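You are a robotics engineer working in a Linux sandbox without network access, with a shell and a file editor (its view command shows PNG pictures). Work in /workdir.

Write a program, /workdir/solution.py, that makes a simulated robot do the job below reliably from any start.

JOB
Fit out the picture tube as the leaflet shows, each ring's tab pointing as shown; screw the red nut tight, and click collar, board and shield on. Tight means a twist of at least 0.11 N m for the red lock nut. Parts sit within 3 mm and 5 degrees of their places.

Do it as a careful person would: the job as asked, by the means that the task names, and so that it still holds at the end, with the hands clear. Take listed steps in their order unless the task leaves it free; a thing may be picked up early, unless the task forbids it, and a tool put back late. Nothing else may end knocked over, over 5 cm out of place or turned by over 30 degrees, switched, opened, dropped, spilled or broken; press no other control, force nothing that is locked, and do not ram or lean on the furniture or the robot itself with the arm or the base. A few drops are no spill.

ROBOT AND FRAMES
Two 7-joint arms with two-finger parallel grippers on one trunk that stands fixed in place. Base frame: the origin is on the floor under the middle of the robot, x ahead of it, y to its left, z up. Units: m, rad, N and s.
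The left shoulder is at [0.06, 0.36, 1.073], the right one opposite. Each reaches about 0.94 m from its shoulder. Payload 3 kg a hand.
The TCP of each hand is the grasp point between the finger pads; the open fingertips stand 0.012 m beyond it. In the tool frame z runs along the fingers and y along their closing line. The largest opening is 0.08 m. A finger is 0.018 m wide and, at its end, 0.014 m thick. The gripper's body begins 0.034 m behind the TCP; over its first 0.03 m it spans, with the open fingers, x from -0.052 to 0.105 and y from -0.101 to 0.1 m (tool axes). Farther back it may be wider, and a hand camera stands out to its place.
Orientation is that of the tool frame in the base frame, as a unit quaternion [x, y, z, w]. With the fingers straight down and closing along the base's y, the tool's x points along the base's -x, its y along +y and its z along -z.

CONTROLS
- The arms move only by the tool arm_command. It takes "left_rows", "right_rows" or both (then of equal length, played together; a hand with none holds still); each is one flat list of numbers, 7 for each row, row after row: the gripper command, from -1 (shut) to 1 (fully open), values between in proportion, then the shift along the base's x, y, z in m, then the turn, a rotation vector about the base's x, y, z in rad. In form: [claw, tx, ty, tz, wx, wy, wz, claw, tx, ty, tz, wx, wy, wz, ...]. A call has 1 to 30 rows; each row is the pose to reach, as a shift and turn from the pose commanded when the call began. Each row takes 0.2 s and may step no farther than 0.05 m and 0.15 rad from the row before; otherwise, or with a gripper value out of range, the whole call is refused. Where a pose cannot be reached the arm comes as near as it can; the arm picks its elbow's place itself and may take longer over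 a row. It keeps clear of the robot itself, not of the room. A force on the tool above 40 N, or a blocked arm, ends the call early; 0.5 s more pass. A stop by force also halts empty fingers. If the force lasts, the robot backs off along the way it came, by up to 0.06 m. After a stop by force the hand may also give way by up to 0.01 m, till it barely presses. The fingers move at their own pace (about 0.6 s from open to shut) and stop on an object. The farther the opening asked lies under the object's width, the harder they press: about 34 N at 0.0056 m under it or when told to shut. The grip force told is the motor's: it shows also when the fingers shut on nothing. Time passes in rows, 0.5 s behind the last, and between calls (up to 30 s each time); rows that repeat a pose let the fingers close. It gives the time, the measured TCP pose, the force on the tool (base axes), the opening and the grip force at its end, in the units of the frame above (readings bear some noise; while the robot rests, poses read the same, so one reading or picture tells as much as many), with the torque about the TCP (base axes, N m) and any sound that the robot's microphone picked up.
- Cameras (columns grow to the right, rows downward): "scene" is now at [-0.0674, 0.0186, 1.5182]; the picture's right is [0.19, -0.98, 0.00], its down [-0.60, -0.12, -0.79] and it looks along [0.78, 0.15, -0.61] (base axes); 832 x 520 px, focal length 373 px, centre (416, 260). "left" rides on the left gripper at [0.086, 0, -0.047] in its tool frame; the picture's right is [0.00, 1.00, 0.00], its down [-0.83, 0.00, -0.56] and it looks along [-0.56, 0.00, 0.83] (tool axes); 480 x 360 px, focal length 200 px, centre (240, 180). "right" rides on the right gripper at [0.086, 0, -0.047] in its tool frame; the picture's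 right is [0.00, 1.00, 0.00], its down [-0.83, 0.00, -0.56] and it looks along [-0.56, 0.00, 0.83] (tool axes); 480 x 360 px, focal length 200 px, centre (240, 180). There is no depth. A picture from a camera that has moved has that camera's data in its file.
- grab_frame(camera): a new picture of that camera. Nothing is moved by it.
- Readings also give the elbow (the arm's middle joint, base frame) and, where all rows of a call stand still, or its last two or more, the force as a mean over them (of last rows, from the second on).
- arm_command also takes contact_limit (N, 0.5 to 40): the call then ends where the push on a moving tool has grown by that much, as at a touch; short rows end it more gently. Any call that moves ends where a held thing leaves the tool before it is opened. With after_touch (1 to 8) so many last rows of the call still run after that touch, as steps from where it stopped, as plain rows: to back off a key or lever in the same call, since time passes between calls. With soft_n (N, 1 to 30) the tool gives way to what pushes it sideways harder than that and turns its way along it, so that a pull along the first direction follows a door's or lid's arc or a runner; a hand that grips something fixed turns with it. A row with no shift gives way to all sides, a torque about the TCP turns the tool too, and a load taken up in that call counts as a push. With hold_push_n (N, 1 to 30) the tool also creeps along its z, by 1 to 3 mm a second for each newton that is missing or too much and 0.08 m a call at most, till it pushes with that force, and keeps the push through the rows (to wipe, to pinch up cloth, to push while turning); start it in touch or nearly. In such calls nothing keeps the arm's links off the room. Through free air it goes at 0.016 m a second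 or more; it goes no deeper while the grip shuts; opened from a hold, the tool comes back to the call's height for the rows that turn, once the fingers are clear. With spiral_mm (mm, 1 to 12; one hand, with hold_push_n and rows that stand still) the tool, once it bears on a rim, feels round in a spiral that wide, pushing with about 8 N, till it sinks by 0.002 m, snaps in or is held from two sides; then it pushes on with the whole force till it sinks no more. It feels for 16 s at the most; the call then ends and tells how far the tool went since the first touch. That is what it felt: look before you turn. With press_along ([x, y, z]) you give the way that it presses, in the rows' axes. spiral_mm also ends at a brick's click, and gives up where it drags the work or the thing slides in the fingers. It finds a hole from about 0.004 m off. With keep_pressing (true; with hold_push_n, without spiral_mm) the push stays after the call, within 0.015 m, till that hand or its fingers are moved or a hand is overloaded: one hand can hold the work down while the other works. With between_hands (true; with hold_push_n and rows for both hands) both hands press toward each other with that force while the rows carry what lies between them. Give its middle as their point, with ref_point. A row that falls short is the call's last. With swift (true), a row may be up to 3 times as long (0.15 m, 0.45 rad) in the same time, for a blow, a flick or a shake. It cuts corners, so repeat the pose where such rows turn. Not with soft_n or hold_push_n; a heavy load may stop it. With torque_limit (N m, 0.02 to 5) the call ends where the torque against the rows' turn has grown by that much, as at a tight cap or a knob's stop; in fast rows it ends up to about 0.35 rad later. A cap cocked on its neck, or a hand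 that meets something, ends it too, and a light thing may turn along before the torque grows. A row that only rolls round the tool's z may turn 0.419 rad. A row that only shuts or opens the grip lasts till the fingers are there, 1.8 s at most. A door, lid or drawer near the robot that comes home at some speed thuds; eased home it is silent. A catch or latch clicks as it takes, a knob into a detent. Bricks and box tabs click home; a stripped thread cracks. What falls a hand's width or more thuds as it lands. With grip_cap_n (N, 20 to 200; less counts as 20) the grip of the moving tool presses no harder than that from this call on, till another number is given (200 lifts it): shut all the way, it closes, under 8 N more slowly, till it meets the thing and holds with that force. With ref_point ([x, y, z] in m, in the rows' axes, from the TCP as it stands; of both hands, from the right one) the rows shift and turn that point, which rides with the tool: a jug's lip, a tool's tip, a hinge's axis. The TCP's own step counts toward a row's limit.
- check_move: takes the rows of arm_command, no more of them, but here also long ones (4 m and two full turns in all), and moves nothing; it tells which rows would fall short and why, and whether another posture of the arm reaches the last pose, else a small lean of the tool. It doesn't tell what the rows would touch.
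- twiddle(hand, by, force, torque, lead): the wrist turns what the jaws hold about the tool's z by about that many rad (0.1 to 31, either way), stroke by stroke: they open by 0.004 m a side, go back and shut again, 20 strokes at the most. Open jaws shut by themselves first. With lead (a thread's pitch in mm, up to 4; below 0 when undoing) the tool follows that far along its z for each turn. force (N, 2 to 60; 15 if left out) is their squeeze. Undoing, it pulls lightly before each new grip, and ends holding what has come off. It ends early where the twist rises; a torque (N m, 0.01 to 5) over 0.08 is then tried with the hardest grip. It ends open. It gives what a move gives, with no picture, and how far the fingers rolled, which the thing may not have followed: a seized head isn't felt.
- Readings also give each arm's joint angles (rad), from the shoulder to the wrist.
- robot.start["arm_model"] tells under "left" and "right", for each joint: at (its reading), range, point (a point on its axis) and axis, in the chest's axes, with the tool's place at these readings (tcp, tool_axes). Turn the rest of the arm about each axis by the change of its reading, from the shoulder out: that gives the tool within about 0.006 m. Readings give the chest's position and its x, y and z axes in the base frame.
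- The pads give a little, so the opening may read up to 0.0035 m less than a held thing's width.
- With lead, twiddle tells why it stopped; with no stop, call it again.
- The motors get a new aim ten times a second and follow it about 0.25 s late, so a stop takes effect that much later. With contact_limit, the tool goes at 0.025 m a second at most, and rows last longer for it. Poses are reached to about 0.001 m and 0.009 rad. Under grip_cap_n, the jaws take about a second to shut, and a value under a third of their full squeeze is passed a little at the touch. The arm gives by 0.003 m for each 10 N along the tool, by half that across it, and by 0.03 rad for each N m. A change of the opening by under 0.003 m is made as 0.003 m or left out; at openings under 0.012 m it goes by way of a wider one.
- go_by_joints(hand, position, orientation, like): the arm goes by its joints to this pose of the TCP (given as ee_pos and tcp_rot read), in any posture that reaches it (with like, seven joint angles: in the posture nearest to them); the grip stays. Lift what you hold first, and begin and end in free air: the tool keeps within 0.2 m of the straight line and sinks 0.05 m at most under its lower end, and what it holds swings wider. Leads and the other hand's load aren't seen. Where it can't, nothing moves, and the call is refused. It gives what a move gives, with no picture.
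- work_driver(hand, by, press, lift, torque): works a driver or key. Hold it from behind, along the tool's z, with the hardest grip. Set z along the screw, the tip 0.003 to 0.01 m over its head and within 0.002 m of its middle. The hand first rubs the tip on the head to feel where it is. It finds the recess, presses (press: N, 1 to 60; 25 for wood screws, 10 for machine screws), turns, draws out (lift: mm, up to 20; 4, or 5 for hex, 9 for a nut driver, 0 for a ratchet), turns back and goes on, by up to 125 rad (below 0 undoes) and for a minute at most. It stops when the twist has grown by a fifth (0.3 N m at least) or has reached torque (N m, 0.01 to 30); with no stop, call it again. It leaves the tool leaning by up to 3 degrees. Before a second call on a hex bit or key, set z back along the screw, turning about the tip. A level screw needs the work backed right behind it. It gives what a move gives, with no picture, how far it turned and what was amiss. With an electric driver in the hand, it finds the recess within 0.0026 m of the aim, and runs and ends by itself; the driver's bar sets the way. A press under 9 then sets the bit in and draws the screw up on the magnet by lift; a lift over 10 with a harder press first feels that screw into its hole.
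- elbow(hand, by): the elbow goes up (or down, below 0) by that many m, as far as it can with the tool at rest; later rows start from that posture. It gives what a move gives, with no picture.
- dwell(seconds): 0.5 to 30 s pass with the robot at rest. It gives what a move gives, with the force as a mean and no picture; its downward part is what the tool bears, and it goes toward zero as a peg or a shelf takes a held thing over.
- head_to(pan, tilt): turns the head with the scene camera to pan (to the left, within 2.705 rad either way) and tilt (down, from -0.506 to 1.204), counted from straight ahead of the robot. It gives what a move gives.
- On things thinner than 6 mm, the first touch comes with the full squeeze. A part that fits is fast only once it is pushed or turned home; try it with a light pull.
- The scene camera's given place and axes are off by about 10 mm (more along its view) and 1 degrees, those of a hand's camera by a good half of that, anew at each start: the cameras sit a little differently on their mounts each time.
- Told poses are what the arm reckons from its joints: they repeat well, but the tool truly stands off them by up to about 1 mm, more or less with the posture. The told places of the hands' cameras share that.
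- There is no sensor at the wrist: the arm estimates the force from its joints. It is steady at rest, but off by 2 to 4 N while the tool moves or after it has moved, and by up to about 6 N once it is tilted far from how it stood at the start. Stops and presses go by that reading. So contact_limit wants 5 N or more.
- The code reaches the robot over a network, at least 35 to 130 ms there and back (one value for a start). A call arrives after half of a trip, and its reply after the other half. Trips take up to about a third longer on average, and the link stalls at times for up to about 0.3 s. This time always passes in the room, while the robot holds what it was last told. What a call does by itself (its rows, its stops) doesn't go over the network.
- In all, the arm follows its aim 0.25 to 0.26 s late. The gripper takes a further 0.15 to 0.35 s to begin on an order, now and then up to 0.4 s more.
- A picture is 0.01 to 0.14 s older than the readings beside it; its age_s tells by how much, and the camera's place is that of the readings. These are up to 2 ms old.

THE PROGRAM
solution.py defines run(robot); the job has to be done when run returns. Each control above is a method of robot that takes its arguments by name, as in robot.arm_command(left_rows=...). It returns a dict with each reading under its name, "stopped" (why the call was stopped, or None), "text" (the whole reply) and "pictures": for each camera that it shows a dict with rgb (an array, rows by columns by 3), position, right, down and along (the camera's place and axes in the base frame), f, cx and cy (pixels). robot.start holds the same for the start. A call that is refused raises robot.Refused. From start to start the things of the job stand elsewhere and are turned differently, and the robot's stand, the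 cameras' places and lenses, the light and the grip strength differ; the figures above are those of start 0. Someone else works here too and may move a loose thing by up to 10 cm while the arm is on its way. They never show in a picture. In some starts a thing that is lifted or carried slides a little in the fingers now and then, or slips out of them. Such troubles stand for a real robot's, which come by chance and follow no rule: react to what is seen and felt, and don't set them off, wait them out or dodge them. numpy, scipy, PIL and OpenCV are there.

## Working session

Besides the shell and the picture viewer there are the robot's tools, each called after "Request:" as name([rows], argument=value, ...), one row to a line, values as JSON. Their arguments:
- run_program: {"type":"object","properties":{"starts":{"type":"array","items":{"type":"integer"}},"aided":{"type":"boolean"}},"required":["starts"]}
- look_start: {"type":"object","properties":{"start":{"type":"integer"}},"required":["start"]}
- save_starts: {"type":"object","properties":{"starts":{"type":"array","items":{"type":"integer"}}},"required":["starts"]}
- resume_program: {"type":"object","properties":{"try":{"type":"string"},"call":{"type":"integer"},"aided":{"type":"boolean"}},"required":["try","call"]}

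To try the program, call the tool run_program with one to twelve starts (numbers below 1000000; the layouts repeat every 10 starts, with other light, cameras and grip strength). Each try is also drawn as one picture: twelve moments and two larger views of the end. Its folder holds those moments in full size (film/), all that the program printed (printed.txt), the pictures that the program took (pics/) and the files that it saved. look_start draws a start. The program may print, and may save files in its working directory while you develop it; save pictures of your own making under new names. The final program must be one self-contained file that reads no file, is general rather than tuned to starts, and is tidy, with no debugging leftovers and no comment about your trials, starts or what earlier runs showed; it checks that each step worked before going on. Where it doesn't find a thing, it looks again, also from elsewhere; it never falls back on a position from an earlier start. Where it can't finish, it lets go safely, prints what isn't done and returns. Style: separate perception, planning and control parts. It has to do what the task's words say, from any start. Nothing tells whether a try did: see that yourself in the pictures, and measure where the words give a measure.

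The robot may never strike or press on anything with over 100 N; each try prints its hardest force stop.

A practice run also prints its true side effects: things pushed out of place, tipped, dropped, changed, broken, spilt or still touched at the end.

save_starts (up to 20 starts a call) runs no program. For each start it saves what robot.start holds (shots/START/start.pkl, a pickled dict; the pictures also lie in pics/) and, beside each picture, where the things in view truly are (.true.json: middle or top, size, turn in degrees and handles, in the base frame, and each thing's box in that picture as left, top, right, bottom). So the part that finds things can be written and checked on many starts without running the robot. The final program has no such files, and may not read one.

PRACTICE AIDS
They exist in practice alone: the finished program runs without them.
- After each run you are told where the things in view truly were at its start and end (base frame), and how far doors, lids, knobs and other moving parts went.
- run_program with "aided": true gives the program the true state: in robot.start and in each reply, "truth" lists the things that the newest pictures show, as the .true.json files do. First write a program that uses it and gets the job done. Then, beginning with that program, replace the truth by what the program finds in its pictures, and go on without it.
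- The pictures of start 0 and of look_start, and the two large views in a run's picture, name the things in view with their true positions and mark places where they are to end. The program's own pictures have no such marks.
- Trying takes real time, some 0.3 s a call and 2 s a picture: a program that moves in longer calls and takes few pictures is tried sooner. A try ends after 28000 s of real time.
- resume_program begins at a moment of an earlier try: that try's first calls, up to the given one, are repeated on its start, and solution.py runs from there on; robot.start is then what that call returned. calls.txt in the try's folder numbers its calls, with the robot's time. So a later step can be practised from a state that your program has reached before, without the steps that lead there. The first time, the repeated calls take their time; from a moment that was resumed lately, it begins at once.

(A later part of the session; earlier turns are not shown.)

```bash
cd /workdir; cat src/30_camera.py src/52_grasps.py; cat build.sh
```

```text
# ======================================================================================
# Perception
# ======================================================================================

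# Colour classes as (low, high) ranges of hue (degrees), saturation and value, in a picture
# whose white balance and brightness have been evened out.
ANY = (-999, 999)
COLOURS = {
    "purple": ((253, 310), (0.2, 9), (0.15, 9)),
    "green": ((85, 175), (0.2, 9), (0.15, 9)),
    "yellow": ((40, 75), (0.4, 9), (0.4, 9)),
    "red": ((-25, 14), (0.42, 9), (0.15, 9)),
    "blue": ((200, 252), (0.2, 9), (0.15, 9)),
    "copper": ((11, 26), (0.54, 9), (0.2, 9)),
    "brown": ((16, 36), (0.54, 9), (0.25, 9)),
    "tan": ((14, 36), (0.38, 9), (0.22, 9)),
    "wood": ((20, 42), (0.25, 0.62), (0.2, 9)),
    "pale": ((20, 42), (0.25, 0.62), (0.7, 9)),
    "table": ((20, 42), (0.25, 0.7), (0.4, 9)),
    "white": (ANY, (-9, 0.24), (0.52, 9)),
    "steel": (ANY, (-9, 0.24), (0.36, 9)),
    "grey": (ANY, (-9, 0.2), (0.33, 9)),
    "dark": (ANY, ANY, (-9, 0.42)),
    "black": (ANY, (-9, 0.5), (-9, 0.35)),
}
LOOK_ALIKE = ({"white", "steel", "grey"}, {"dark", "black"}, {"copper", "brown", "tan", "wood"})


def alike(colour, other):
    return colour == other or any({colour, other} <= group for group in LOOK_ALIKE)


def colour_match(hsv, colour):
    """How well (0 to 1) each pixel fits a colour class."""
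    match = np.ones(hsv.shape[:-1], np.float32)
    for channel, ((low, high), softness) in enumerate(zip(COLOURS[colour], (6, 0.12, 0.14))):
        inside = np.minimum(hsv[..., channel] - low, high - hsv[..., channel])
        match *= np.clip(0.5 + inside / softness, 0, 1)
    return match


def sample(image, pixels):
    """Bilinear samples of `image` at pixels[..., (column, row)]."""
    flat = pixels.reshape(-1, 2).astype(np.float32)
    padded = np.zeros((len(flat) // 1000 + 1, 1000, 2), np.float32)
    padded.reshape(-1, 2)[:len(flat)] = flat
    values = cv2.remap(image, padded, None, cv2.INTER_LINEAR, borderMode=cv2.BORDER_REPLICATE)
    values = values.reshape(-1, *image.shape[2:])[:len(flat)]
    return values.reshape(pixels.shape[:-1] + image.shape[2:])


def camera_pose(picture):
    axes = np.transpose([picture["right"], picture["down"], picture["along"]])
    return pose(picture["position"], Rotation.from_matrix(axes).as_rotvec())


class View:
    """A picture of a hand camera with the place that it was taken from."""

    def __init__(self, picture, hand, tool, gap):
        self.hand, self.tool, self.gap = hand, tool, gap
        self.rgb = np.asarray(picture["rgb"], np.uint8)
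        self.focal = float(picture["f"])
        self.centre = np.array([picture["cx"], picture["cy"]], float) - 0.5
        self.told = self.camera = camera_pose(picture)
        self.body = Body(hand_kind(round(gap / MM)), tool)

    def finger_tint(self):
        """The colour cast, read off the grey fingers."""
        spots = [(0.0105, side * (self.gap / 2 + y), z) for side in (-1, 1)
                 for y in (0.008, 0.011, 0.014) for z in (-0.018, -0.021, -0.024)]
        colours = sample(self.rgb, self.project(apply(self.tool, np.array(spots)))[0]) + 1.0
        return np.median(colours / colours[:, 1:2], axis=0)

    def balance(self, tint):
        """Evens out the colour cast, and the brightness by that of the wood in view."""
        hsv = cv2.cvtColor(np.float32(self.rgb / (255 * tint)), cv2.COLOR_RGB2HSV)
        hsv[..., 0] = (hsv[..., 0] + 40) % 360 - 40
        wood = hsv[colour_match(hsv, "wood") > 0.5, 2]
        if len(wood) > 3000:
            hsv[..., 2] *= np.clip(0.62 / np.quantile(wood, 0.6), 0.7, 1.6)
        self.hsv, self.open = hsv, self.open_mask()
        pixels = np.dstack(np.meshgrid(*map(np.arange, self.rgb.shape[1::-1]))).astype(float)
        self.steepness = np.float32(np.maximum(-self.rays(pixels)[..., 2], 0) * self.open)
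        self.steepness[0], self.steepness[:, 0], self.steepness[:, -1] = 0, 0, 0
        self.smooth = cv2.GaussianBlur(np.float32(self.rgb) / 255, (0, 0), 0.6)
        View.colour.cache_clear()

    @functools.lru_cache(56)
    def colour(self, name):
        return self.dark_spots() if name == "hole" else colour_match(self.hsv, name)

    def dark_spots(self):
        grey = self.smooth.mean(2)
        around = cv2.morphologyEx(grey, cv2.MORPH_CLOSE, cv2.getStructuringElement(cv2.MORPH_ELLIPSE, (11, 11)))
        return np.clip(4 * (around - grey) / (around + 0.05) - 0.4, 0, 1)

    @property
    def eye(self):
        return self.camera[:3, 3]

    def project(self, points):
        """Pixels and depths of `points`."""
        local = (points - self.eye) @ self.camera[:3, :3]
        depth = np.maximum(local[..., 2], 1e-4)
        return self.centre + self.focal * local[..., :2] / depth[..., None], depth

    def rays(self, pixels):
        local = np.concatenate([(pixels - self.centre) / self.focal, np.ones_like(pixels[..., :1])], -1)
        return unit(local @ self.camera[:3, :3].T)

    def open_mask(self):
        """1 where the camera's own hand does not hide the room."""
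        mask = np.ones(self.rgb.shape[:2], np.uint8)
        mask[338:] = 0
        for side in (-1, 1):
            corners = [(x, side * (self.gap / 2 + y), z) for x in (-0.014, 0.014)
                       for y, z in ((-0.004, 0.016), (0.018, 0.016), (-0.004, -0.04), (0.034, -0.04))]
            pixels, _ = self.project(apply(self.tool, np.array(corners)))
            cv2.fillConvexPoly(mask, cv2.convexHull(np.int32(pixels.clip(-3000, 3000))), 0)
        return mask


def pad_corners(views, mount):
    """The outer tip corners of a hand's black finger pads, as a camera on about that mount shows them.

    Returns their places in the camera's told frame and the slopes of the rays to them.
    """
    view, grey = views[0], np.median([view.smooth.sum(2) for view in views], 0)
    to_told = inverse(view.told) @ view.tool

    def slopes(points):
        local = apply(inverse(mount) @ to_told, points)
        return local[..., :2] / local[..., 2:]

    def edge(corner, outward, beside):
        steps = np.arange(-35, 36) * 0.1 * MM
        strip = corner + np.multiply.outer(steps, outward)[:, None] + np.outer(np.linspace(2, 6, 9) * MM, beside)
        rise = np.gradient(sample(grey, view.centre + view.focal * slopes(strip)).mean(1))
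        weights = np.maximum(rise - 0.4 * rise.max(), 0) + 1e-9
        return np.average(steps, weights=weights) * outward
    corners, seen = [], []
    for outward in np.array([(0, -1, 0), (0, 1, 0)]):
        corner = np.array([9.0, 0, 9.6]) * MM + (view.gap / 2 + 9.1 * MM) * outward
        corners.append(apply(to_told, corner))
        seen.append(slopes(corner + edge(corner, outward, -UP) + edge(corner, UP, -outward)))
    return np.array(corners), np.array(seen)


class Calibration:
    """Finds how the hand cameras truly sit, from points that several views share and from the fingers."""

    MOUNT_SPREAD = np.array([8 * MM] * 3 + [0.8 * DEG] * 3)
    ARM_SPREAD = np.array([0.4 * MM] * 3 + [0.06 * DEG] * 3)
    PAD_SPREAD = 0.15 * MM

    def __init__(self):
        self.mount = {hand: np.zeros(6) for hand in HANDS}
        self.views, self.features, self.links = [], [], []
        self.points = np.zeros((0, 3))
        self.tint = {hand: np.ones(3) for hand in HANDS}

    def correct(self, view):
        view.camera = view.told @ pose(self.mount[view.hand][:3], self.mount[view.hand][3:])
        view.balance(self.tint[view.hand])

    def add(self, view):
        """Takes in a view and matches its features with those of the earlier ones."""
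        self.correct(view)
        grey = cv2.cvtColor(view.rgb, cv2.COLOR_RGB2GRAY)
        sift = cv2.SIFT_create(900, contrastThreshold=0.015, enable_precise_upscale=True)
        keys, codes = sift.detectAndCompute(grey, view.open_mask())
        if len(keys) < 2:
            return
        pixels, codes = np.array([key.pt for key in keys]), unit(np.sqrt(codes))
        for index, (other, (other_pixels, other_codes)) in enumerate(zip(self.views, self.features)):
            baseline = unit(other.eye - view.eye)
            mine, theirs = view.rays(pixels), other.rays(other_pixels)
            off_plane = np.abs(unit(np.cross(mine, baseline)) @ theirs.T)
            likeness = np.where(off_plane < 0.1, codes @ other_codes.T, 0)
            best = likeness.argmax(1)
            second, first = np.sqrt(np.abs(2 - 2 * np.partition(likeness, -2, axis=1)[:, -2:].T))
            good = (first < 0.72 * second) & (likeness.argmax(0)[best] == np.arange(len(best)))
            self.links += [((len(self.views), i), (index, best[i])) for i in np.flatnonzero(good)]
        self.views.append(view)
        self.features.append((pixels, codes))

    def _tracks(self):
        """View numbers, track numbers and pixels of the features seen three times or more."""
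        first = np.cumsum([0] + [len(pixels) for pixels, _ in self.features])
        ends = np.array([[first[view] + i for view, i in link] for link in self.links]).reshape(-1, 2)
        graph = sparse.coo_matrix((np.ones(len(ends)), ends.T), (first[-1], first[-1]))
        track = sparse.csgraph.connected_components(graph, directed=False)[1]
        view = np.repeat(np.arange(len(self.views)), np.diff(first))
        _, pair, repeats = np.unique(track * len(self.views) + view, return_inverse=True, return_counts=True)
        keep = repeats[pair] == 1
        keep &= np.bincount(track, keep)[track] >= 3
        pixels = np.concatenate([pixels for pixels, _ in self.features])
        return view[keep], np.unique(track[keep], return_inverse=True)[1], pixels[keep]

    def _pad_terms(self, hand, mount):
        """What the sight of a hand's finger pads adds to the normal equations for its camera's mount."""
        views, mount = [view for view in self.views if view.hand == hand], pose(mount[:3], mount[3:])
        corners, slopes = pad_corners(views, mount)
        local = apply(inverse(mount), corners)
        by_point = np.concatenate([np.tile(np.eye(2), (2, 1, 1)), -slopes[..., None]], 2) / self.PAD_SPREAD
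        by_camera = np.concatenate([-by_point, np.cross(by_point, local[:, None])], 2).reshape(4, 6)
        return by_camera.T @ by_camera, by_camera.T @ np.einsum("nki,ni->nk", by_point, local).ravel()

    def solve(self):
        """Bundle adjustment of the views' places, tied to the arms' readings by the mounts."""
        seen_in, track, pixels = self._tracks()
        if len(track) < 60:
            return False
        count, tracks = len(self.views), track.max() + 1
        focal = np.array([view.focal for view in self.views])[seen_in, None]
        slopes = (pixels - np.array([view.centre for view in self.views])[seen_in]) / focal
        state = np.array([self.mount[view.hand] for view in self.views] + [self.mount[h] for h in HANDS])
        ties = np.eye(count + 2)
        ties[np.arange(count), [count + HANDS.index(view.hand) for view in self.views]] = -1
        ties = np.kron(ties, np.eye(6)) / np.r_[np.tile(self.ARM_SPREAD, count), np.tile(self.MOUNT_SPREAD, 2)][:, None]
        weight = np.ones(len(track))
        for scale in np.geomspace(6, 0.4, 14):
            cameras = np.array([view.told @ pose(s[:3], s[3:]) for view, s in zip(self.views, state)])
            axes, eyes = cameras[seen_in, :3, :3], cameras[seen_in, :3, 3]
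            by_point = np.concatenate([np.tile(np.eye(2), (len(track), 1, 1)), -slopes[..., None]], 2)
            planes = by_point @ axes.transpose(0, 2, 1)
            for _ in range(2):
                normal = np.einsum("n,nki,nkj->nij", weight, planes, planes)
                total, moment = np.zeros((tracks, 3, 3)), np.zeros((tracks, 3))
                np.add.at(total, track, normal)
                np.add.at(moment, track, np.einsum("nij,nj->ni", normal, eyes))
                spreads = np.linalg.inv(total + 1e-9 * np.eye(3))
                points = np.einsum("nij,nj->ni", spreads, moment)
                local = np.einsum("nji,nj->ni", axes, points[track] - eyes)
                gain = focal[:, 0] / np.maximum(local[:, 2], 0.03)
                miss = np.einsum("nki,ni->nk", by_point, local) * gain[:, None]
                trust = (1 + (norm(miss) / scale) ** 2) ** -2 * (local[:, 2] > 0.05)
                used, weight = weight, (trust + 1e-9) * gain ** 2 / 0.3 ** 2
            by_camera = np.concatenate([-by_point, np.cross(by_point, local[:, None])], 2)
            own, pull = np.zeros((count + 2, 6, 6)), np.zeros((count + 2, 6))
            np.add.at(own, seen_in, np.einsum("n,nki,nkj->nij", used, by_camera, by_camera))
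            np.add.at(pull, seen_in, np.einsum("n,nki,nk->ni", used / gain, by_camera, miss))
            for row, hand in enumerate(HANDS if scale < 1.2 and count > 10 else (), count):
                own[row], pull[row] = self._pad_terms(hand, state[row])
            shared = np.zeros((tracks, count + 2, 6, 3))
            shared[track, seen_in] = np.einsum("n,nki,nkj->nij", used, by_camera, planes)
            shared = shared.reshape(tracks, -1, 3)
            system = sparse.block_diag(own).toarray() + ties.T @ ties
            system -= np.tensordot(shared @ spreads, shared, ([0, 2], [0, 2]))
            state = state - np.linalg.solve(system, pull.ravel() + ties.T @ ties @ state.ravel()).reshape(-1, 6)
        for view, camera in zip(self.views, cameras):
            view.camera = camera
        for hand in {view.hand for view in self.views}:
            self.tint[hand] = np.median([view.finger_tint() for view in self.views if view.hand == hand], axis=0)
        for view in self.views:
            view.balance(self.tint[view.hand])
        self.mount = dict(zip(HANDS, state[count:]))
        sound = np.bincount(track, norm(miss) < 0.8) >= 3
        self.points = points[sound & (np.trace(spreads, axis1=1, axis2=2) < (4 * MM) ** 2)]
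        return len(self.points) >= 10


class Grasp:
    """A way to hold a part; `tool` is the tool's pose in the part's frame.

    The pads meet the part at `site`, `depth` beyond the tool point and `aside` of their middle
    (all in mm).  The camera lies opposite to the bearing `yaw`, and the hand leans by `lean`
    about the closing line.
    """

    PLAY = 14 * MM  # how much wider than the part the fingers open

    def __init__(self, site, yaw, lean, depth, width, cost=0.0, aside=0.0):
        self.site, self.yaw, self.lean, self.width = np.array(site) * MM, yaw * DEG, lean * DEG, width * MM
        self.tool = tool_pose(self.site, self.yaw, (0, self.lean)) @ pose((-aside * MM, 0, -depth * MM))
        self.opening = min(self.width + self.PLAY, 80 * MM)
        self.cost = cost + (lean / 25) ** 2

    def start(self, frame):
        """The tool pose for the part at the pose `frame`."""
        return frame @ self.tool

    def cost_for(self, part):
        """The cost, which grows each time that this grasp has missed the part, or one along the same line."""
        alike = [other for other in part.misses
                 if abs(wrap(self.yaw - other.yaw, np.pi)) < 25 * DEG and norm(self.site - other.site) < 15 * MM]
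        return self.cost + 1.25 * (len(alike) + alike.count(self))


class WallGrasp(Grasp):
    """A hold on a ring's wall or tab, with the closing line level even if the ring leans."""

    PLAY = 9 * MM

    def start(self, frame):
        tool, site = frame @ self.tool, apply(frame, self.site)
        roll = pose(turn=np.arcsin(tool[2, 1]) * unit(np.cross(UP, tool[:3, 1])))
        return shifted(roll @ shifted(tool, -site), site)

    def cost_for(self, part):
        """A hold on the low side of a leaning ring would lever it against what it leans on."""
        return super().cost_for(part) + 400 * max(-part.frame[2, :2] @ self.site[:2], 0)


def round_grasps(kind, height, depths, width, leans, step=15):
    """Grasps from all sides but that of a tab; the first of the depths is the best."""
    yaws = [yaw for yaw in range(0, 360, step) if kind not in RINGS or abs(wrap(yaw, 180)) <= 45]
    return [Grasp((0, 0, height), yaw, lean, depth, width, 0.5 * rank)
            for yaw in yaws for lean in leans for rank, depth in enumerate(depths)]


def rescue_grasps(kind):
    """Grasps for a ring that has fallen where it is hemmed in: by the pads' corners, by its wall or by its tab."""
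    radius, bore, middle = kind.shape[0].radii[0] / MM, kind.shape[0].bore / MM, kind.height / MM / 2
    grasps = []
    for yaw, lean in itertools.product(range(0, 360, 10), (-32, -25, -18, -10, 10, 18, 25, 32)):
        if kind not in RINGS or abs(wrap(yaw, 180)) <= 50:
            depth = FINGERTIP / MM - (middle - 0.4 - 3.5 * np.sin(abs(lean) * DEG)) / np.cos(lean * DEG)
            grasps.append(Grasp((0, 0, middle), yaw, lean, depth, 2 * radius, 2.0, -5.5 * np.sign(lean)))
    if kind is not COLLAR:
        wall = radius - np.sqrt(bore ** 2 - 9 ** 2)  # the finger in the bore bears with its two corners
        holds = [((radius - wall / 2) * heading(bearing * DEG), bearing + 90, wall)
                 for bearing in range(0, 360, 15) if kind not in RINGS or abs(wrap(bearing, 360)) > 40]
        holds += [(np.array([31.5, 0, 0]), 0, 9.5)] * (kind in RINGS)
        grasps += [WallGrasp(site + middle * UP, yaw + flip, lean, 12.7 - middle - deeper, width, 1.5 - deeper / 3)
                   for site, yaw, width in holds for flip in (0, 180)
                   for lean in (0, -10, 10, -20, 20) for deeper in (1.5, 0)]
    return grasps


def flat_grasps(height, depths, sizes, offsets, leans, lean_cost=0):
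    """Grasps across either side of a rectangle, at its middle or off it."""
    grasps = []
    for yaw, offset in itertools.product((0, 90, 180, 270), offsets):
        length, width = np.roll(sizes, yaw // 90)
        site = apply(upright(UP * height, yaw * DEG), np.array([offset, 0, 0]))
        cost = abs(offset) / 15 + 0.3 * (length < width)
        grasps += [Grasp(site, yaw, lean, depth, width, cost + 0.5 * rank + lean_cost * bool(lean))
                   for lean in leans for rank, depth in enumerate(depths)]
    return grasps


def coil_grasps():
    """Grasps across the wire, off the middle of a side so that the palm passes the neck."""
    sides = ((0, (30, 36), 0), (180, (30, 36), 0), (90, (25,), 1.5), (270, (25,), 1.5))
    bearings, costs = np.transpose([(side + sign * offset, cost) for side, offsets, cost in sides
                                    for offset in offsets for sign in (-1, 1)])
    return [Grasp(point / MM, np.arctan2(way[1], way[0]) / DEG + flip, 0, 7.8, 10, cost)
            for point, way, cost in zip(*COIL.shape[0].line(bearings * DEG), costs) for flip in (0, 180)]


@functools.lru_cache(maxsize=None)
def grasps_for(kind, fitting):
    """The grasps with which a kind of part can be fitted, or else those that can shift it."""
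    steep = (0, -15, 15, -25, 25, -35, 35, -42, 42, -49, 49)
    slight = (0, -10, 10, -18, 18, -25, 25, -32, 32)
    if kind is COIL:
        return coil_grasps()
    if kind.name == TUBE.name:
        return round_grasps(kind, 203, (2,), 22.2, steep[:5])
    if kind is YOKE and fitting:
        grasps = round_grasps(kind, 70, (7, 10.5), 28.6, (0, -10, 10))
        return [grasp for grasp in grasps if abs(wrap(grasp.yaw - np.pi)) < 50 * DEG]
    if kind is YOKE:
        return (round_grasps(kind, 66, (4,), 28.6, steep[:5])
                + round_grasps(kind, 66, (4,), 28.6, (*steep[5:], -56, -63), step=5))
    if kind is BOARD and fitting:
        return flat_grasps(13.75, (3, 6, 8.5), (66, 56), (0,), (0, -18, 18), 3)
    if kind is BOARD:
        return flat_grasps(13.75, (3, 6, 8.5), (66, 56), (0, -12, 12, -20, 20), steep)
    if kind is SHIELD:
        return flat_grasps(9, (7, 9), (27.6, 37.6), (0,), (0, -18, 18) if fitting else slight, 3 * fitting)
    if kind is COLLAR and fitting:  # the fingertips have to stay clear of the nut
        return [grasp for lean in slight[:5]
                for grasp in round_grasps(kind, 4.5, (10.3 + abs(lean) / 14,), 31.4, (lean,))]
    height, depths = {COLLAR: (4.5, (9, 10.5)), NUT: (4.5, (7, 9))}.get(kind, (2.1, (9.4, 10.6)))
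    grasps = round_grasps(kind, height, depths, 2 * kind.shape[0].radii[0] / MM, slight)
    return grasps if fitting else grasps + rescue_grasps(kind)


PINCH_OPENING = 40 * MM


def fingertips(gap):
    """The corners of the fingertips in the tool frame."""
    return np.array([(x, side * (gap / 2 + y), FINGERTIP)
                     for x in (-9 * MM, 9 * MM) for y in (0, 14 * MM) for side in (-1, 1)])


def squared(grip, grasp, kind):
    """A part's pose in the tool frame as the shut fingers leave it: centred, and flat against the pads."""
    wanted = inverse(grasp.tool)
    site = apply(grip, grasp.site)
    if kind not in RINGS or isinstance(grasp, WallGrasp):
        grip = wanted
    return shifted(grip, site * [1, 0, 1] - apply(grip, grasp.site))


class Transfer:
    """A plan to take a part with an arm and a grasp, and to bring it to the pose `goal` (its seat if it `fits`)."""

    def __init__(self, arm, grasp, goal, fits, cost):
        self.arm, self.grasp, self.goal, self.fits, self.cost = arm, grasp, goal, fits, cost
        self.opening = grasp.opening

    def start(self, frame):
        return self.grasp.start(frame)


def press_pose(yaw, lean, tip=(8 * MM, 12 * MM, FINGERTIP)):
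    """The pose of the hand at which the lowest corner of the shut fingertips, or of another `tip`, is at the origin."""
    tool = tool_pose((0, 0, 0), yaw, lean)
    return tool @ pose(np.r_[np.sign(tool[2, :2].round(6)), -1] * tip)


PRESSES = np.array([press_pose(yaw * DEG, np.array([side, lean]) * DEG) for yaw in range(0, 360, 10)
                    for lean in (-56, -42, -28, -14, 0, 14, 28, 35, 42, 49, 56, 63) for side in range(-40, 41, 8)])
# Held by its sleeve, the yoke serves as a rake: its rim gets farther than the fingertips do.
RAKE_GRASPS = round_grasps(YOKE, 60, (0,), 28.6, (0,))
RAKES = np.array([press_pose(yaw * DEG, (0, lean * DEG), (42.5 * MM, 0, 60 * MM))
                  for yaw in range(0, 360, 10) for lean in (-63, -49, 49, 56, 63, 70, 77)])


class Raking(Transfer):
    """A plan to take the yoke, to lower the hand to the tool pose `hook` and move it by `shift`, and to put it back."""

    def __init__(self, arm, grasp, goal, hook, shift, cost):
        super().__init__(arm, grasp, goal, False, cost)
        self.hook, self.shift = hook, shift


class Drag:
    """A plan to slide a part under the shut fingertips, which press on `site` (in its frame) and `turn` on the way."""

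    fits, opening = False, 14 * MM

    def __init__(self, arm, site, press, shift, turn, cost):
        self.arm, self.site, self.press, self.shift, self.turn, self.cost = arm, site, press, shift, turn, cost

    def start(self, frame):
        return self.tool(apply(frame, self.site), 0)

    def tool(self, point, share):
        """The tool pose after a share of the way from `point`."""
        return upright(point + share * self.shift, share * self.turn) @ self.press


#!/bin/bash
cd /workdir && cat src/*.py > lib.py && python3 -c "import lib"
```

```bash
cd /workdir; ./build.sh; cp lib.py solution.py; rm -rf src_bak_ctx11; cp -r src src_bak_ctx11; cp solution.py final_candidate_a.py; grep -n "open(\|pickle\|print(\|TODO\|start [0-9]" solution.py; md5sum solution.py
```

```text
2854:        print(f"Stopped: {trouble}. Not fitted: {', '.join(kind.name for kind in left)}.")
ae669d43502a9a7391e19781572cb696  solution.py
```

Request:
run_program(starts=[102,104,105,107,113])

```text
start 102: the program ran to its end; ended at 935 s after 485 calls; force stops 0; side effects: none; picture: runs/049_start102/film.png
truly, at the start (base frame, m): picture tube middle [0.729, 0.155, 0.968], turned -86.0 degrees; blue degaussing coil middle [0.71, 0.397, 0.865], turned -22.0 degrees; deflection yoke middle [0.636, 0.464, 0.905], turned -71.0 degrees; purple magnet ring middle [0.707, -0.04, 0.878], turned -100.0 degrees; white spacer middle [0.782, -0.052, 0.878], turned -100.0 degrees; green magnet ring middle [0.696, -0.105, 0.878], turned -100.0 degrees; white spacer middle [0.77, -0.118, 0.878], turned -100.0 degrees; yellow magnet ring middle [0.685, -0.171, 0.878], turned -100.0 degrees; white spacer middle [0.759, -0.184, 0.878], turned -100.0 degrees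; red lock nut middle [0.748, -0.25, 0.88], turned -10.0 degrees; steel neck collar middle [0.681, -0.238, 0.88], turned -10.0 degrees; brown neck board middle [0.893, 0.208, 0.871], turned -165.0 degrees; tin shield middle [0.595, 0.114, 0.867], turned 161.0 degrees; small spray bottle trigger middle [0.72, 0.619, 1.04], turned to -0.0 degrees (shut 0.0, open 20.0); yoke rest middle [0.91, 0.335, 0.87], turned -90.0 degrees; ring board middle [0.711, -0.142, 0.869], turned -100.0 degrees
truly, at the end (base frame, m): picture tube middle [0.729, 0.155, 0.968], turned -86.0 degrees; blue degaussing coil middle [0.73, 0.156, 0.887], turned -86.0 degrees; deflection yoke middle [0.728, 0.155, 0.999], turned -84.0 degrees; purple magnet ring middle [0.728, 0.162, 1.006], turned -174.0 degrees; white spacer middle [0.729, 0.156, 1.027], turned -100.0 degrees; green magnet ring middle [0.721, 0.155, 1.015], turned 96.0 degrees; yellow magnet ring middle [0.73, 0.148, 1.023], turned 6.0 degrees; red lock nut middle [0.729, 0.155, 1.034], turned -21.0 degrees; steel neck collar middle [0.729, 0.155, 1.045], turned -8.0 degrees; brown neck board middle [0.729, 0.155, 1.076], turned -86.0 degrees; tin shield middle [0.735, 0.156, 1.087], turned 94.0 degrees
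truly, parts that move: small spray bottle trigger turns from 0 (shut) to 20 (open) degrees: -0 at the start, -0 to -0 on the way, -0 at the end; right door of the cupboard turns from 0 (shut) to 110 (open) degrees: 0 at the start, 0 to 0 on the way, 0 at the end

start 104: the program ran to its end; ended at 847 s after 425 calls; force stops 0; side effects: none; picture: runs/049_start104/film.png
truly, at the start (base frame, m): picture tube middle [0.671, 0.167, 0.968], turned 105.0 degrees; blue degaussing coil middle [0.698, 0.436, 0.865], turned 12.0 degrees; deflection yoke middle [0.634, 0.42, 0.903], turned 89.0 degrees; purple magnet ring middle [0.685, -0.033, 0.878], turned -85.0 degrees; white spacer middle [0.76, -0.026, 0.878], turned -85.0 degrees; green magnet ring middle [0.691, -0.099, 0.878], turned -85.0 degrees; white spacer middle [0.766, -0.092, 0.878], turned -85.0 degrees; yellow magnet ring middle [0.697, -0.165, 0.878], turned -85.0 degrees; white spacer middle [0.772, -0.158, 0.878], turned -85.0 degrees; red lock nut middle [0.778, -0.225, 0.88], turned 5.0 degrees; steel neck collar middle [0.711, -0.231, 0.88], turned 5.0 degrees; brown neck board middle [0.931, 0.191, 0.871], turned 169.0 degrees; tin shield middle [0.621, -0.053, 0.875], turned 171.0 degrees; ring board middle [0.714, -0.13, 0.869], turned -85.0 degrees
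truly, at the end (base frame, m): picture tube middle [0.671, 0.167, 0.968], turned 105.0 degrees; blue degaussing coil middle [0.671, 0.168, 0.887], turned 105.0 degrees; deflection yoke middle [0.672, 0.167, 0.999], turned 106.0 degrees; purple magnet ring middle [0.673, 0.16, 1.006], turned 17.0 degrees; green magnet ring middle [0.679, 0.168, 1.015], turned 105.0 degrees; white spacer middle [0.671, 0.167, 1.027], turned -43.0 degrees; yellow magnet ring middle [0.669, 0.174, 1.023], turned -165.0 degrees; red lock nut middle [0.671, 0.167, 1.034], turned -21.0 degrees; steel neck collar middle [0.671, 0.167, 1.045], turned -78.0 degrees; brown neck board middle [0.671, 0.167, 1.076], turned 105.0 degrees; tin shield middle [0.665, 0.165, 1.087], turned 106.0 degrees
truly, parts that move: small spray bottle trigger turns from 0 (shut) to 20 (open) degrees: -0 at the start, -0 to -0 on the way, -0 at the end; right door of the cupboard turns from 0 (shut) to 110 (open) degrees: 0 at the start, 0 to 0 on the way, 0 at the end

start 105: the program ran to its end; ended at 777 s after 406 calls; force stops 0; side effects: none; picture: runs/049_start105/film.png
truly, at the start (base frame, m): picture tube middle [0.694, 0.132, 0.968], turned -6.0 degrees; blue degaussing coil middle [0.688, 0.391, 0.865], turned 174.0 degrees; deflection yoke middle [0.67, 0.398, 0.898], turned -23.0 degrees; purple magnet ring middle [0.692, -0.038, 0.878], turned -88.0 degrees; white spacer middle [0.767, -0.036, 0.878], turned -88.0 degrees; green magnet ring middle [0.694, -0.105, 0.878], turned -88.0 degrees; white spacer middle [0.769, -0.103, 0.878], turned -88.0 degrees; yellow magnet ring middle [0.696, -0.172, 0.878], turned -88.0 degrees; white spacer middle [0.771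, -0.169, 0.878], turned -88.0 degrees; red lock nut middle [0.774, -0.236, 0.88], turned 2.0 degrees; steel neck collar middle [0.706, -0.238, 0.88], turned 2.0 degrees; brown neck board middle [0.853, 0.464, 0.871], turned 1.0 degrees; tin shield middle [0.621, -0.217, 0.874], turned 171.0 degrees; yoke rest middle [0.91, 0.335, 0.87], turned -90.0 degrees; small spray bottle trigger middle [0.72, 0.619, 1.04], turned to -0.0 degrees (shut 0.0, open 20.0)
truly, at the end (base frame, m): picture tube middle [0.694, 0.132, 0.968], turned -6.0 degrees; blue degaussing coil middle [0.694, 0.133, 0.887], turned 174.0 degrees; deflection yoke middle [0.694, 0.132, 0.999], turned -6.0 degrees; purple magnet ring middle [0.687, 0.133, 1.006], turned -95.0 degrees; green magnet ring middle [0.694, 0.125, 1.015], turned -5.0 degrees; yellow magnet ring middle [0.702, 0.132, 1.023], turned 84.0 degrees; white spacer middle [0.695, 0.132, 1.027], turned -48.0 degrees; red lock nut middle [0.695, 0.132, 1.034], turned -22.0 degrees; steel neck collar middle [0.694, 0.132, 1.045], turned -74.0 degrees; brown neck board middle [0.694, 0.132, 1.076], turned -6.0 degrees; tin shield middle [0.695, 0.138, 1.087], turned 174.0 degrees
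truly, parts that move: small spray bottle trigger turns from 0 (shut) to 20 (open) degrees: -0 at the start, -0 to -0 on the way, -0 at the end; right door of the cupboard turns from 0 (shut) to 110 (open) degrees: 0 at the start, 0 to 0 on the way, 0 at the end

start 107: the program ran to its end; ended at 784 s after 401 calls; force stops 0; side effects: none; picture: runs/049_start107/film.png
truly, at the start (base frame, m): picture tube middle [0.616, -0.299, 0.968], turned -141.0 degrees; blue degaussing coil middle [0.769, -0.063, 0.865], turned 47.0 degrees; deflection yoke middle [0.827, -0.222, 0.898], turned 126.0 degrees; purple magnet ring middle [0.482, -0.426, 0.878], turned -133.0 degrees; white spacer middle [0.537, -0.478, 0.878], turned -133.0 degrees; green magnet ring middle [0.436, -0.475, 0.878], turned -133.0 degrees; white spacer middle [0.491, -0.527, 0.878], turned -133.0 degrees; yellow magnet ring middle [0.39, -0.524, 0.878], turned -133.0 degrees; white spacer middle [0.446, -0.575, 0.878], turned -133.0 degrees; red lock nut middle [0.4, -0.624, 0.88], turned -43.0 degrees; steel neck collar middle [0.35, -0.578, 0.88], turned -43.0 degrees; brown neck board middle [0.836, -0.457, 0.871], turned 2.0 degrees; tin shield middle [0.335, -0.493, 0.875], turned 73.0 degrees; ring board middle [0.428, -0.513, 0.869], turned -133.0 degrees; leaflet middle [0.609, -0.645, 0.993], turned -133.0 degrees
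truly, at the end (base frame, m): picture tube middle [0.605, -0.231, 0.968], turned -141.0 degrees; blue degaussing coil middle [0.605, -0.23, 0.887], turned 41.0 degrees; deflection yoke middle [0.604, -0.23, 0.999], turned -140.0 degrees; purple magnet ring middle [0.61, -0.226, 1.006], turned 130.0 degrees; green magnet ring middle [0.599, -0.225, 1.015], turned -141.0 degrees; yellow magnet ring middle [0.598, -0.235, 1.023], turned -52.0 degrees; red lock nut middle [0.604, -0.231, 1.034], turned -59.0 degrees; steel neck collar middle [0.605, -0.231, 1.045], turned -56.0 degrees; brown neck board middle [0.605, -0.231, 1.076], turned -140.0 degrees; tin shield middle [0.608, -0.236, 1.087], turned 38.0 degrees; ring board middle [0.428, -0.513, 0.869], turned -133.0 degrees; leaflet middle [0.609, -0.645, 0.993], turned -133.0 degrees
truly, parts that move: small spray bottle trigger turns from 0 (shut) to 20 (open) degrees: -0 at the start, -0 to -0 on the way, -0 at the end; right door of the cupboard turns from 0 (shut) to 110 (open) degrees: 0 at the start, 0 to 0 on the way, 0 at the end

start 113: the program ran to its end; ended at 818 s after 414 calls; force stops 0; side effects: none; picture: runs/049_start113/film.png
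truly, at the start (base frame, m): picture tube middle [0.705, 0.044, 0.968], turned -85.0 degrees; blue degaussing coil middle [0.786, 0.298, 0.865], turned 91.0 degrees; deflection yoke middle [0.94, 0.112, 0.902], turned 136.0 degrees; purple magnet ring middle [0.725, -0.12, 0.878], turned -90.0 degrees; white spacer middle [0.8, -0.12, 0.878], turned -90.0 degrees; green magnet ring middle [0.725, -0.187, 0.878], turned -90.0 degrees; white spacer middle [0.8, -0.187, 0.878], turned -90.0 degrees; yellow magnet ring middle [0.725, -0.253, 0.878], turned -90.0 degrees; white spacer middle [0.8, -0.253, 0.878], turned -90.0 degrees; red lock nut middle [0.8, -0.32, 0.88], turned 0.0 degrees; steel neck collar middle [0.732, -0.32, 0.88], turned 0.0 degrees; brown neck board middle [0.946, 0.4, 0.875], turned 87.0 degrees; tin shield middle [0.739, -0.389, 0.867], turned 86.0 degrees; ring board middle [0.745, -0.22, 0.869], turned -90.0 degrees
truly, at the end (base frame, m): picture tube middle [0.705, 0.044, 0.968], turned -85.0 degrees; blue degaussing coil middle [0.704, 0.045, 0.887], turned 95.0 degrees; deflection yoke middle [0.704, 0.045, 0.999], turned -84.0 degrees; purple magnet ring middle [0.703, 0.052, 1.006], turned -174.0 degrees; white spacer middle [0.705, 0.044, 1.027], turned -86.0 degrees; green magnet ring middle [0.697, 0.044, 1.015], turned -86.0 degrees; white spacer middle [0.704, 0.045, 1.019], turned -83.0 degrees; yellow magnet ring middle [0.705, 0.037, 1.023], turned 4.0 degrees; white spacer middle [0.705, 0.045, 1.01], turned -77.0 degrees; red lock nut middle [0.705, 0.045, 1.034], turned -13.0 degrees; steel neck collar middle [0.705, 0.044, 1.045], turned 7.0 degrees; brown neck board middle [0.705, 0.044, 1.076], turned -86.0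 degrees; tin shield middle [0.711, 0.045, 1.087], turned 95.0 degrees
truly, parts that move: small spray bottle trigger turns from 0 (shut) to 20 (open) degrees: -0 at the start, -0 to -0 on the way, -0 at the end
```

View /workdir/runs/049_start102/film.png

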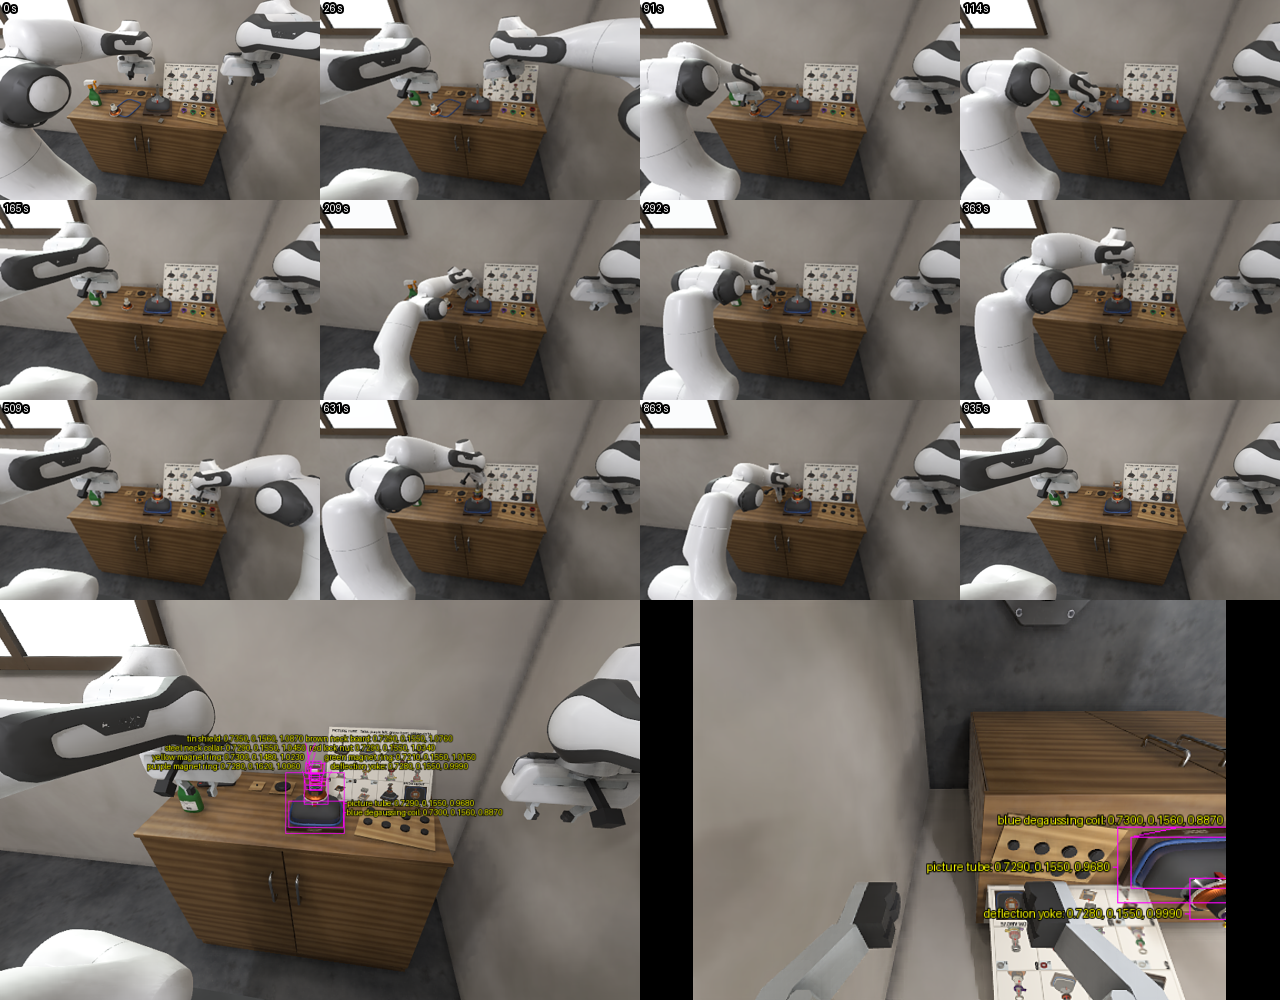

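```bash
cd /workdir; ls runs/049_start102 runs/049_start102/pics | tr '\n' ' ' | cut -c1-2500; echo; for s in 102 104 105 107 113; do wc -c runs/049_start$s/printed.txt; done; head -3 runs/049_start102/calls.txt; cat tools.py | head -40
```

```text
runs/049_start102: calls.txt film film.png pics printed.txt solution.py  runs/049_start102/pics: 000_left.json 000_left.png 000_right.json 000_right.png 000_scene.json 000_scene.png 002_left.json 002_left.png 004_left.json 004_left.png 007_left.json 007_left.png 009_right.json 009_right.png 011_right.json 011_right.png 014_right.json 014_right.png 019_right.json 019_right.png 021_right.json 021_right.png 023_right.json 023_right.png 026_right.json 026_right.png 031_left.json 031_left.png 033_left.json 033_left.png 035_left.json 035_left.png 038_left.json 038_left.png 041_left.json 041_left.png 043_left.json 043_left.png 046_left.json 046_left.png 048_left.json 048_left.png 051_left.json 051_left.png 062_left.json 062_left.png 064_left.json 064_left.png 074_left.json 074_left.png 077_left.json 077_left.png 086_left.json 086_left.png 089_left.json 089_left.png 100_left.json 100_left.png 102_left.json 102_left.png 105_left.json 105_left.png 120_right.json 120_right.png 127_left.json 127_left.png 130_left.json 130_left.png 140_left.json 140_left.png 144_left.json 144_left.png 149_left.json 149_left.png 151_left.json 151_left.png 163_left.json 163_left.png 166_left.json 166_left.png 169_left.json 169_left.png 171_left.json 171_left.png 175_left.json 175_left.png 178_left.json 178_left.png 188_left.json 188_left.png 190_left.json 190_left.png 202_left.json 202_left.png 204_left.json 204_left.png 206_left.json 206_left.png 216_left.json 216_left.png 218_left.json 218_left.png 226_left.json 226_left.png 228_left.json 228_left.png 230_left.json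 230_left.png 242_left.json 242_left.png 246_left.json 246_left.png 248_left.json 248_left.png 257_left.json 257_left.png 262_left.json 262_left.png 267_left.json 267_left.png 274_left.json 274_left.png 276_left.json 276_left.png 283_left.json 283_left.png 288_left.json 288_left.png 290_left.json 290_left.png 296_right.json 296_right.png 298_right.json 298_right.png 300_right.json 300_right.png 303_right.json 303_right.png 307_left.json 307_left.png 309_left.json 309_left.png 311_left.json 311_left.png 313_left.json 313_left.png 318_right.json 318_right.png 321_right.json 321_right.png 328_right.json 328_right.png 330_right.json 330_right.png 339_right.json 339_right.png 344_left.json 344_left.png 347_left.json 347_left.png 354_left.json 354_left.png 357_left.json 357_left.png 362_left.json 362_left.png 364_left.json 364_left.png 366_left.json 366_left.png 373_left.json 373_left.png 375_left.json 375_left.png 383_left.json 38

0 runs/049_start102/printed.txt
0 runs/049_start104/printed.txt
0 runs/049_start105/printed.txt
0 runs/049_start107/printed.txt
0 runs/049_start113/printed.txt
1 2.1 s arm_command
2 2.2 s grab_frame
3 4.0 s arm_command
import pickle, json, numpy as np, cv2
from PIL import Image
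def load(s):
    return pickle.load(open(f'/workdir/shots/{s}/start.pkl','rb'))
def truth(s):
    out=[]
    seen=set()
    for c in ('scene','left','right'):
        for t in json.load(open(f'/workdir/shots/{s}/pics/000_{c}.true.json'))['things']:
            k=(t['name'],tuple(t['centre']))
            if k not in seen:
                seen.add(k); out.append(t)
    return out
def grid(ims,nc):
    h=max(i.shape[0] for i in ims); w=max(i.shape[1] for i in ims)
    nr=(len(ims)+nc-1)//nc
    G=np.zeros((nr*h,nc*w,3),np.uint8)
    for k,i in enumerate(ims):
        if i.ndim==2: i=np.dstack([i]*3)
        G[(k//nc)*h:(k//nc)*h+i.shape[0],(k%nc)*w:(k%nc)*w+i.shape[1]]=i
    return G
def save(n,im): Image.fromarray(np.asarray(im).astype(np.uint8)).save(f'/workdir/v/{n}.png')
def up(im,k): return cv2.resize(im,None,fx=k,fy=k,interpolation=cv2.INTER_CUBIC)
def pk(run,n):
    import glob
    d=glob.glob(f'/workdir/runs/{run}*')[0] if not str(run).startswith('/') else run
    return pickle.load(open(f'{d}/{n}.pkl','rb'))
def rect(pic,o,ex,ey,w,h,res):
    # sample plane o+ u*ex + v*ey, u in [0,w], v in [0,h]
    u,v=np.meshgrid(np.arange(int(w/res))*res,np.arange(int(h/res))*res)
    P=np.array(o)+u[...,None]*np.array(ex)+v[...,None]*np.array(ey)-pic['position']
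    z=P@pic['along']
    x=pic['cx']+pic['f']*(P@pic['right'])/z-0.5; y=pic['cy']+pic['f']*(P@pic['down'])/z-0.5
    return cv2.remap(pic['rgb'],x.astype(np.float32),y.astype(np.float32),cv2.INTER_CUBIC)
def ray(pic,u,v):
    d=pic['along']+(u+0.5-pic['cx'])/pic['f']*pic['right']+(v+0.5-pic['cy'])/pic['f']*pic['down']
    return d/np.linalg.norm(d)
def tri(obs):
    A=np.zeros((3,3)); b=np.zeros(3)
    for pic,u,v in obs:
```

```bash
cd /workdir; md5sum solution.py final_candidate_a.py; wc -l solution.py; ls runs | tail -8
```

```text
ae669d43502a9a7391e19781572cb696  solution.py
ae669d43502a9a7391e19781572cb696  final_candidate_a.py
2855 solution.py
047_start98
047_start99
048_start103
049_start102
049_start104
049_start105
049_start107
049_start113
```

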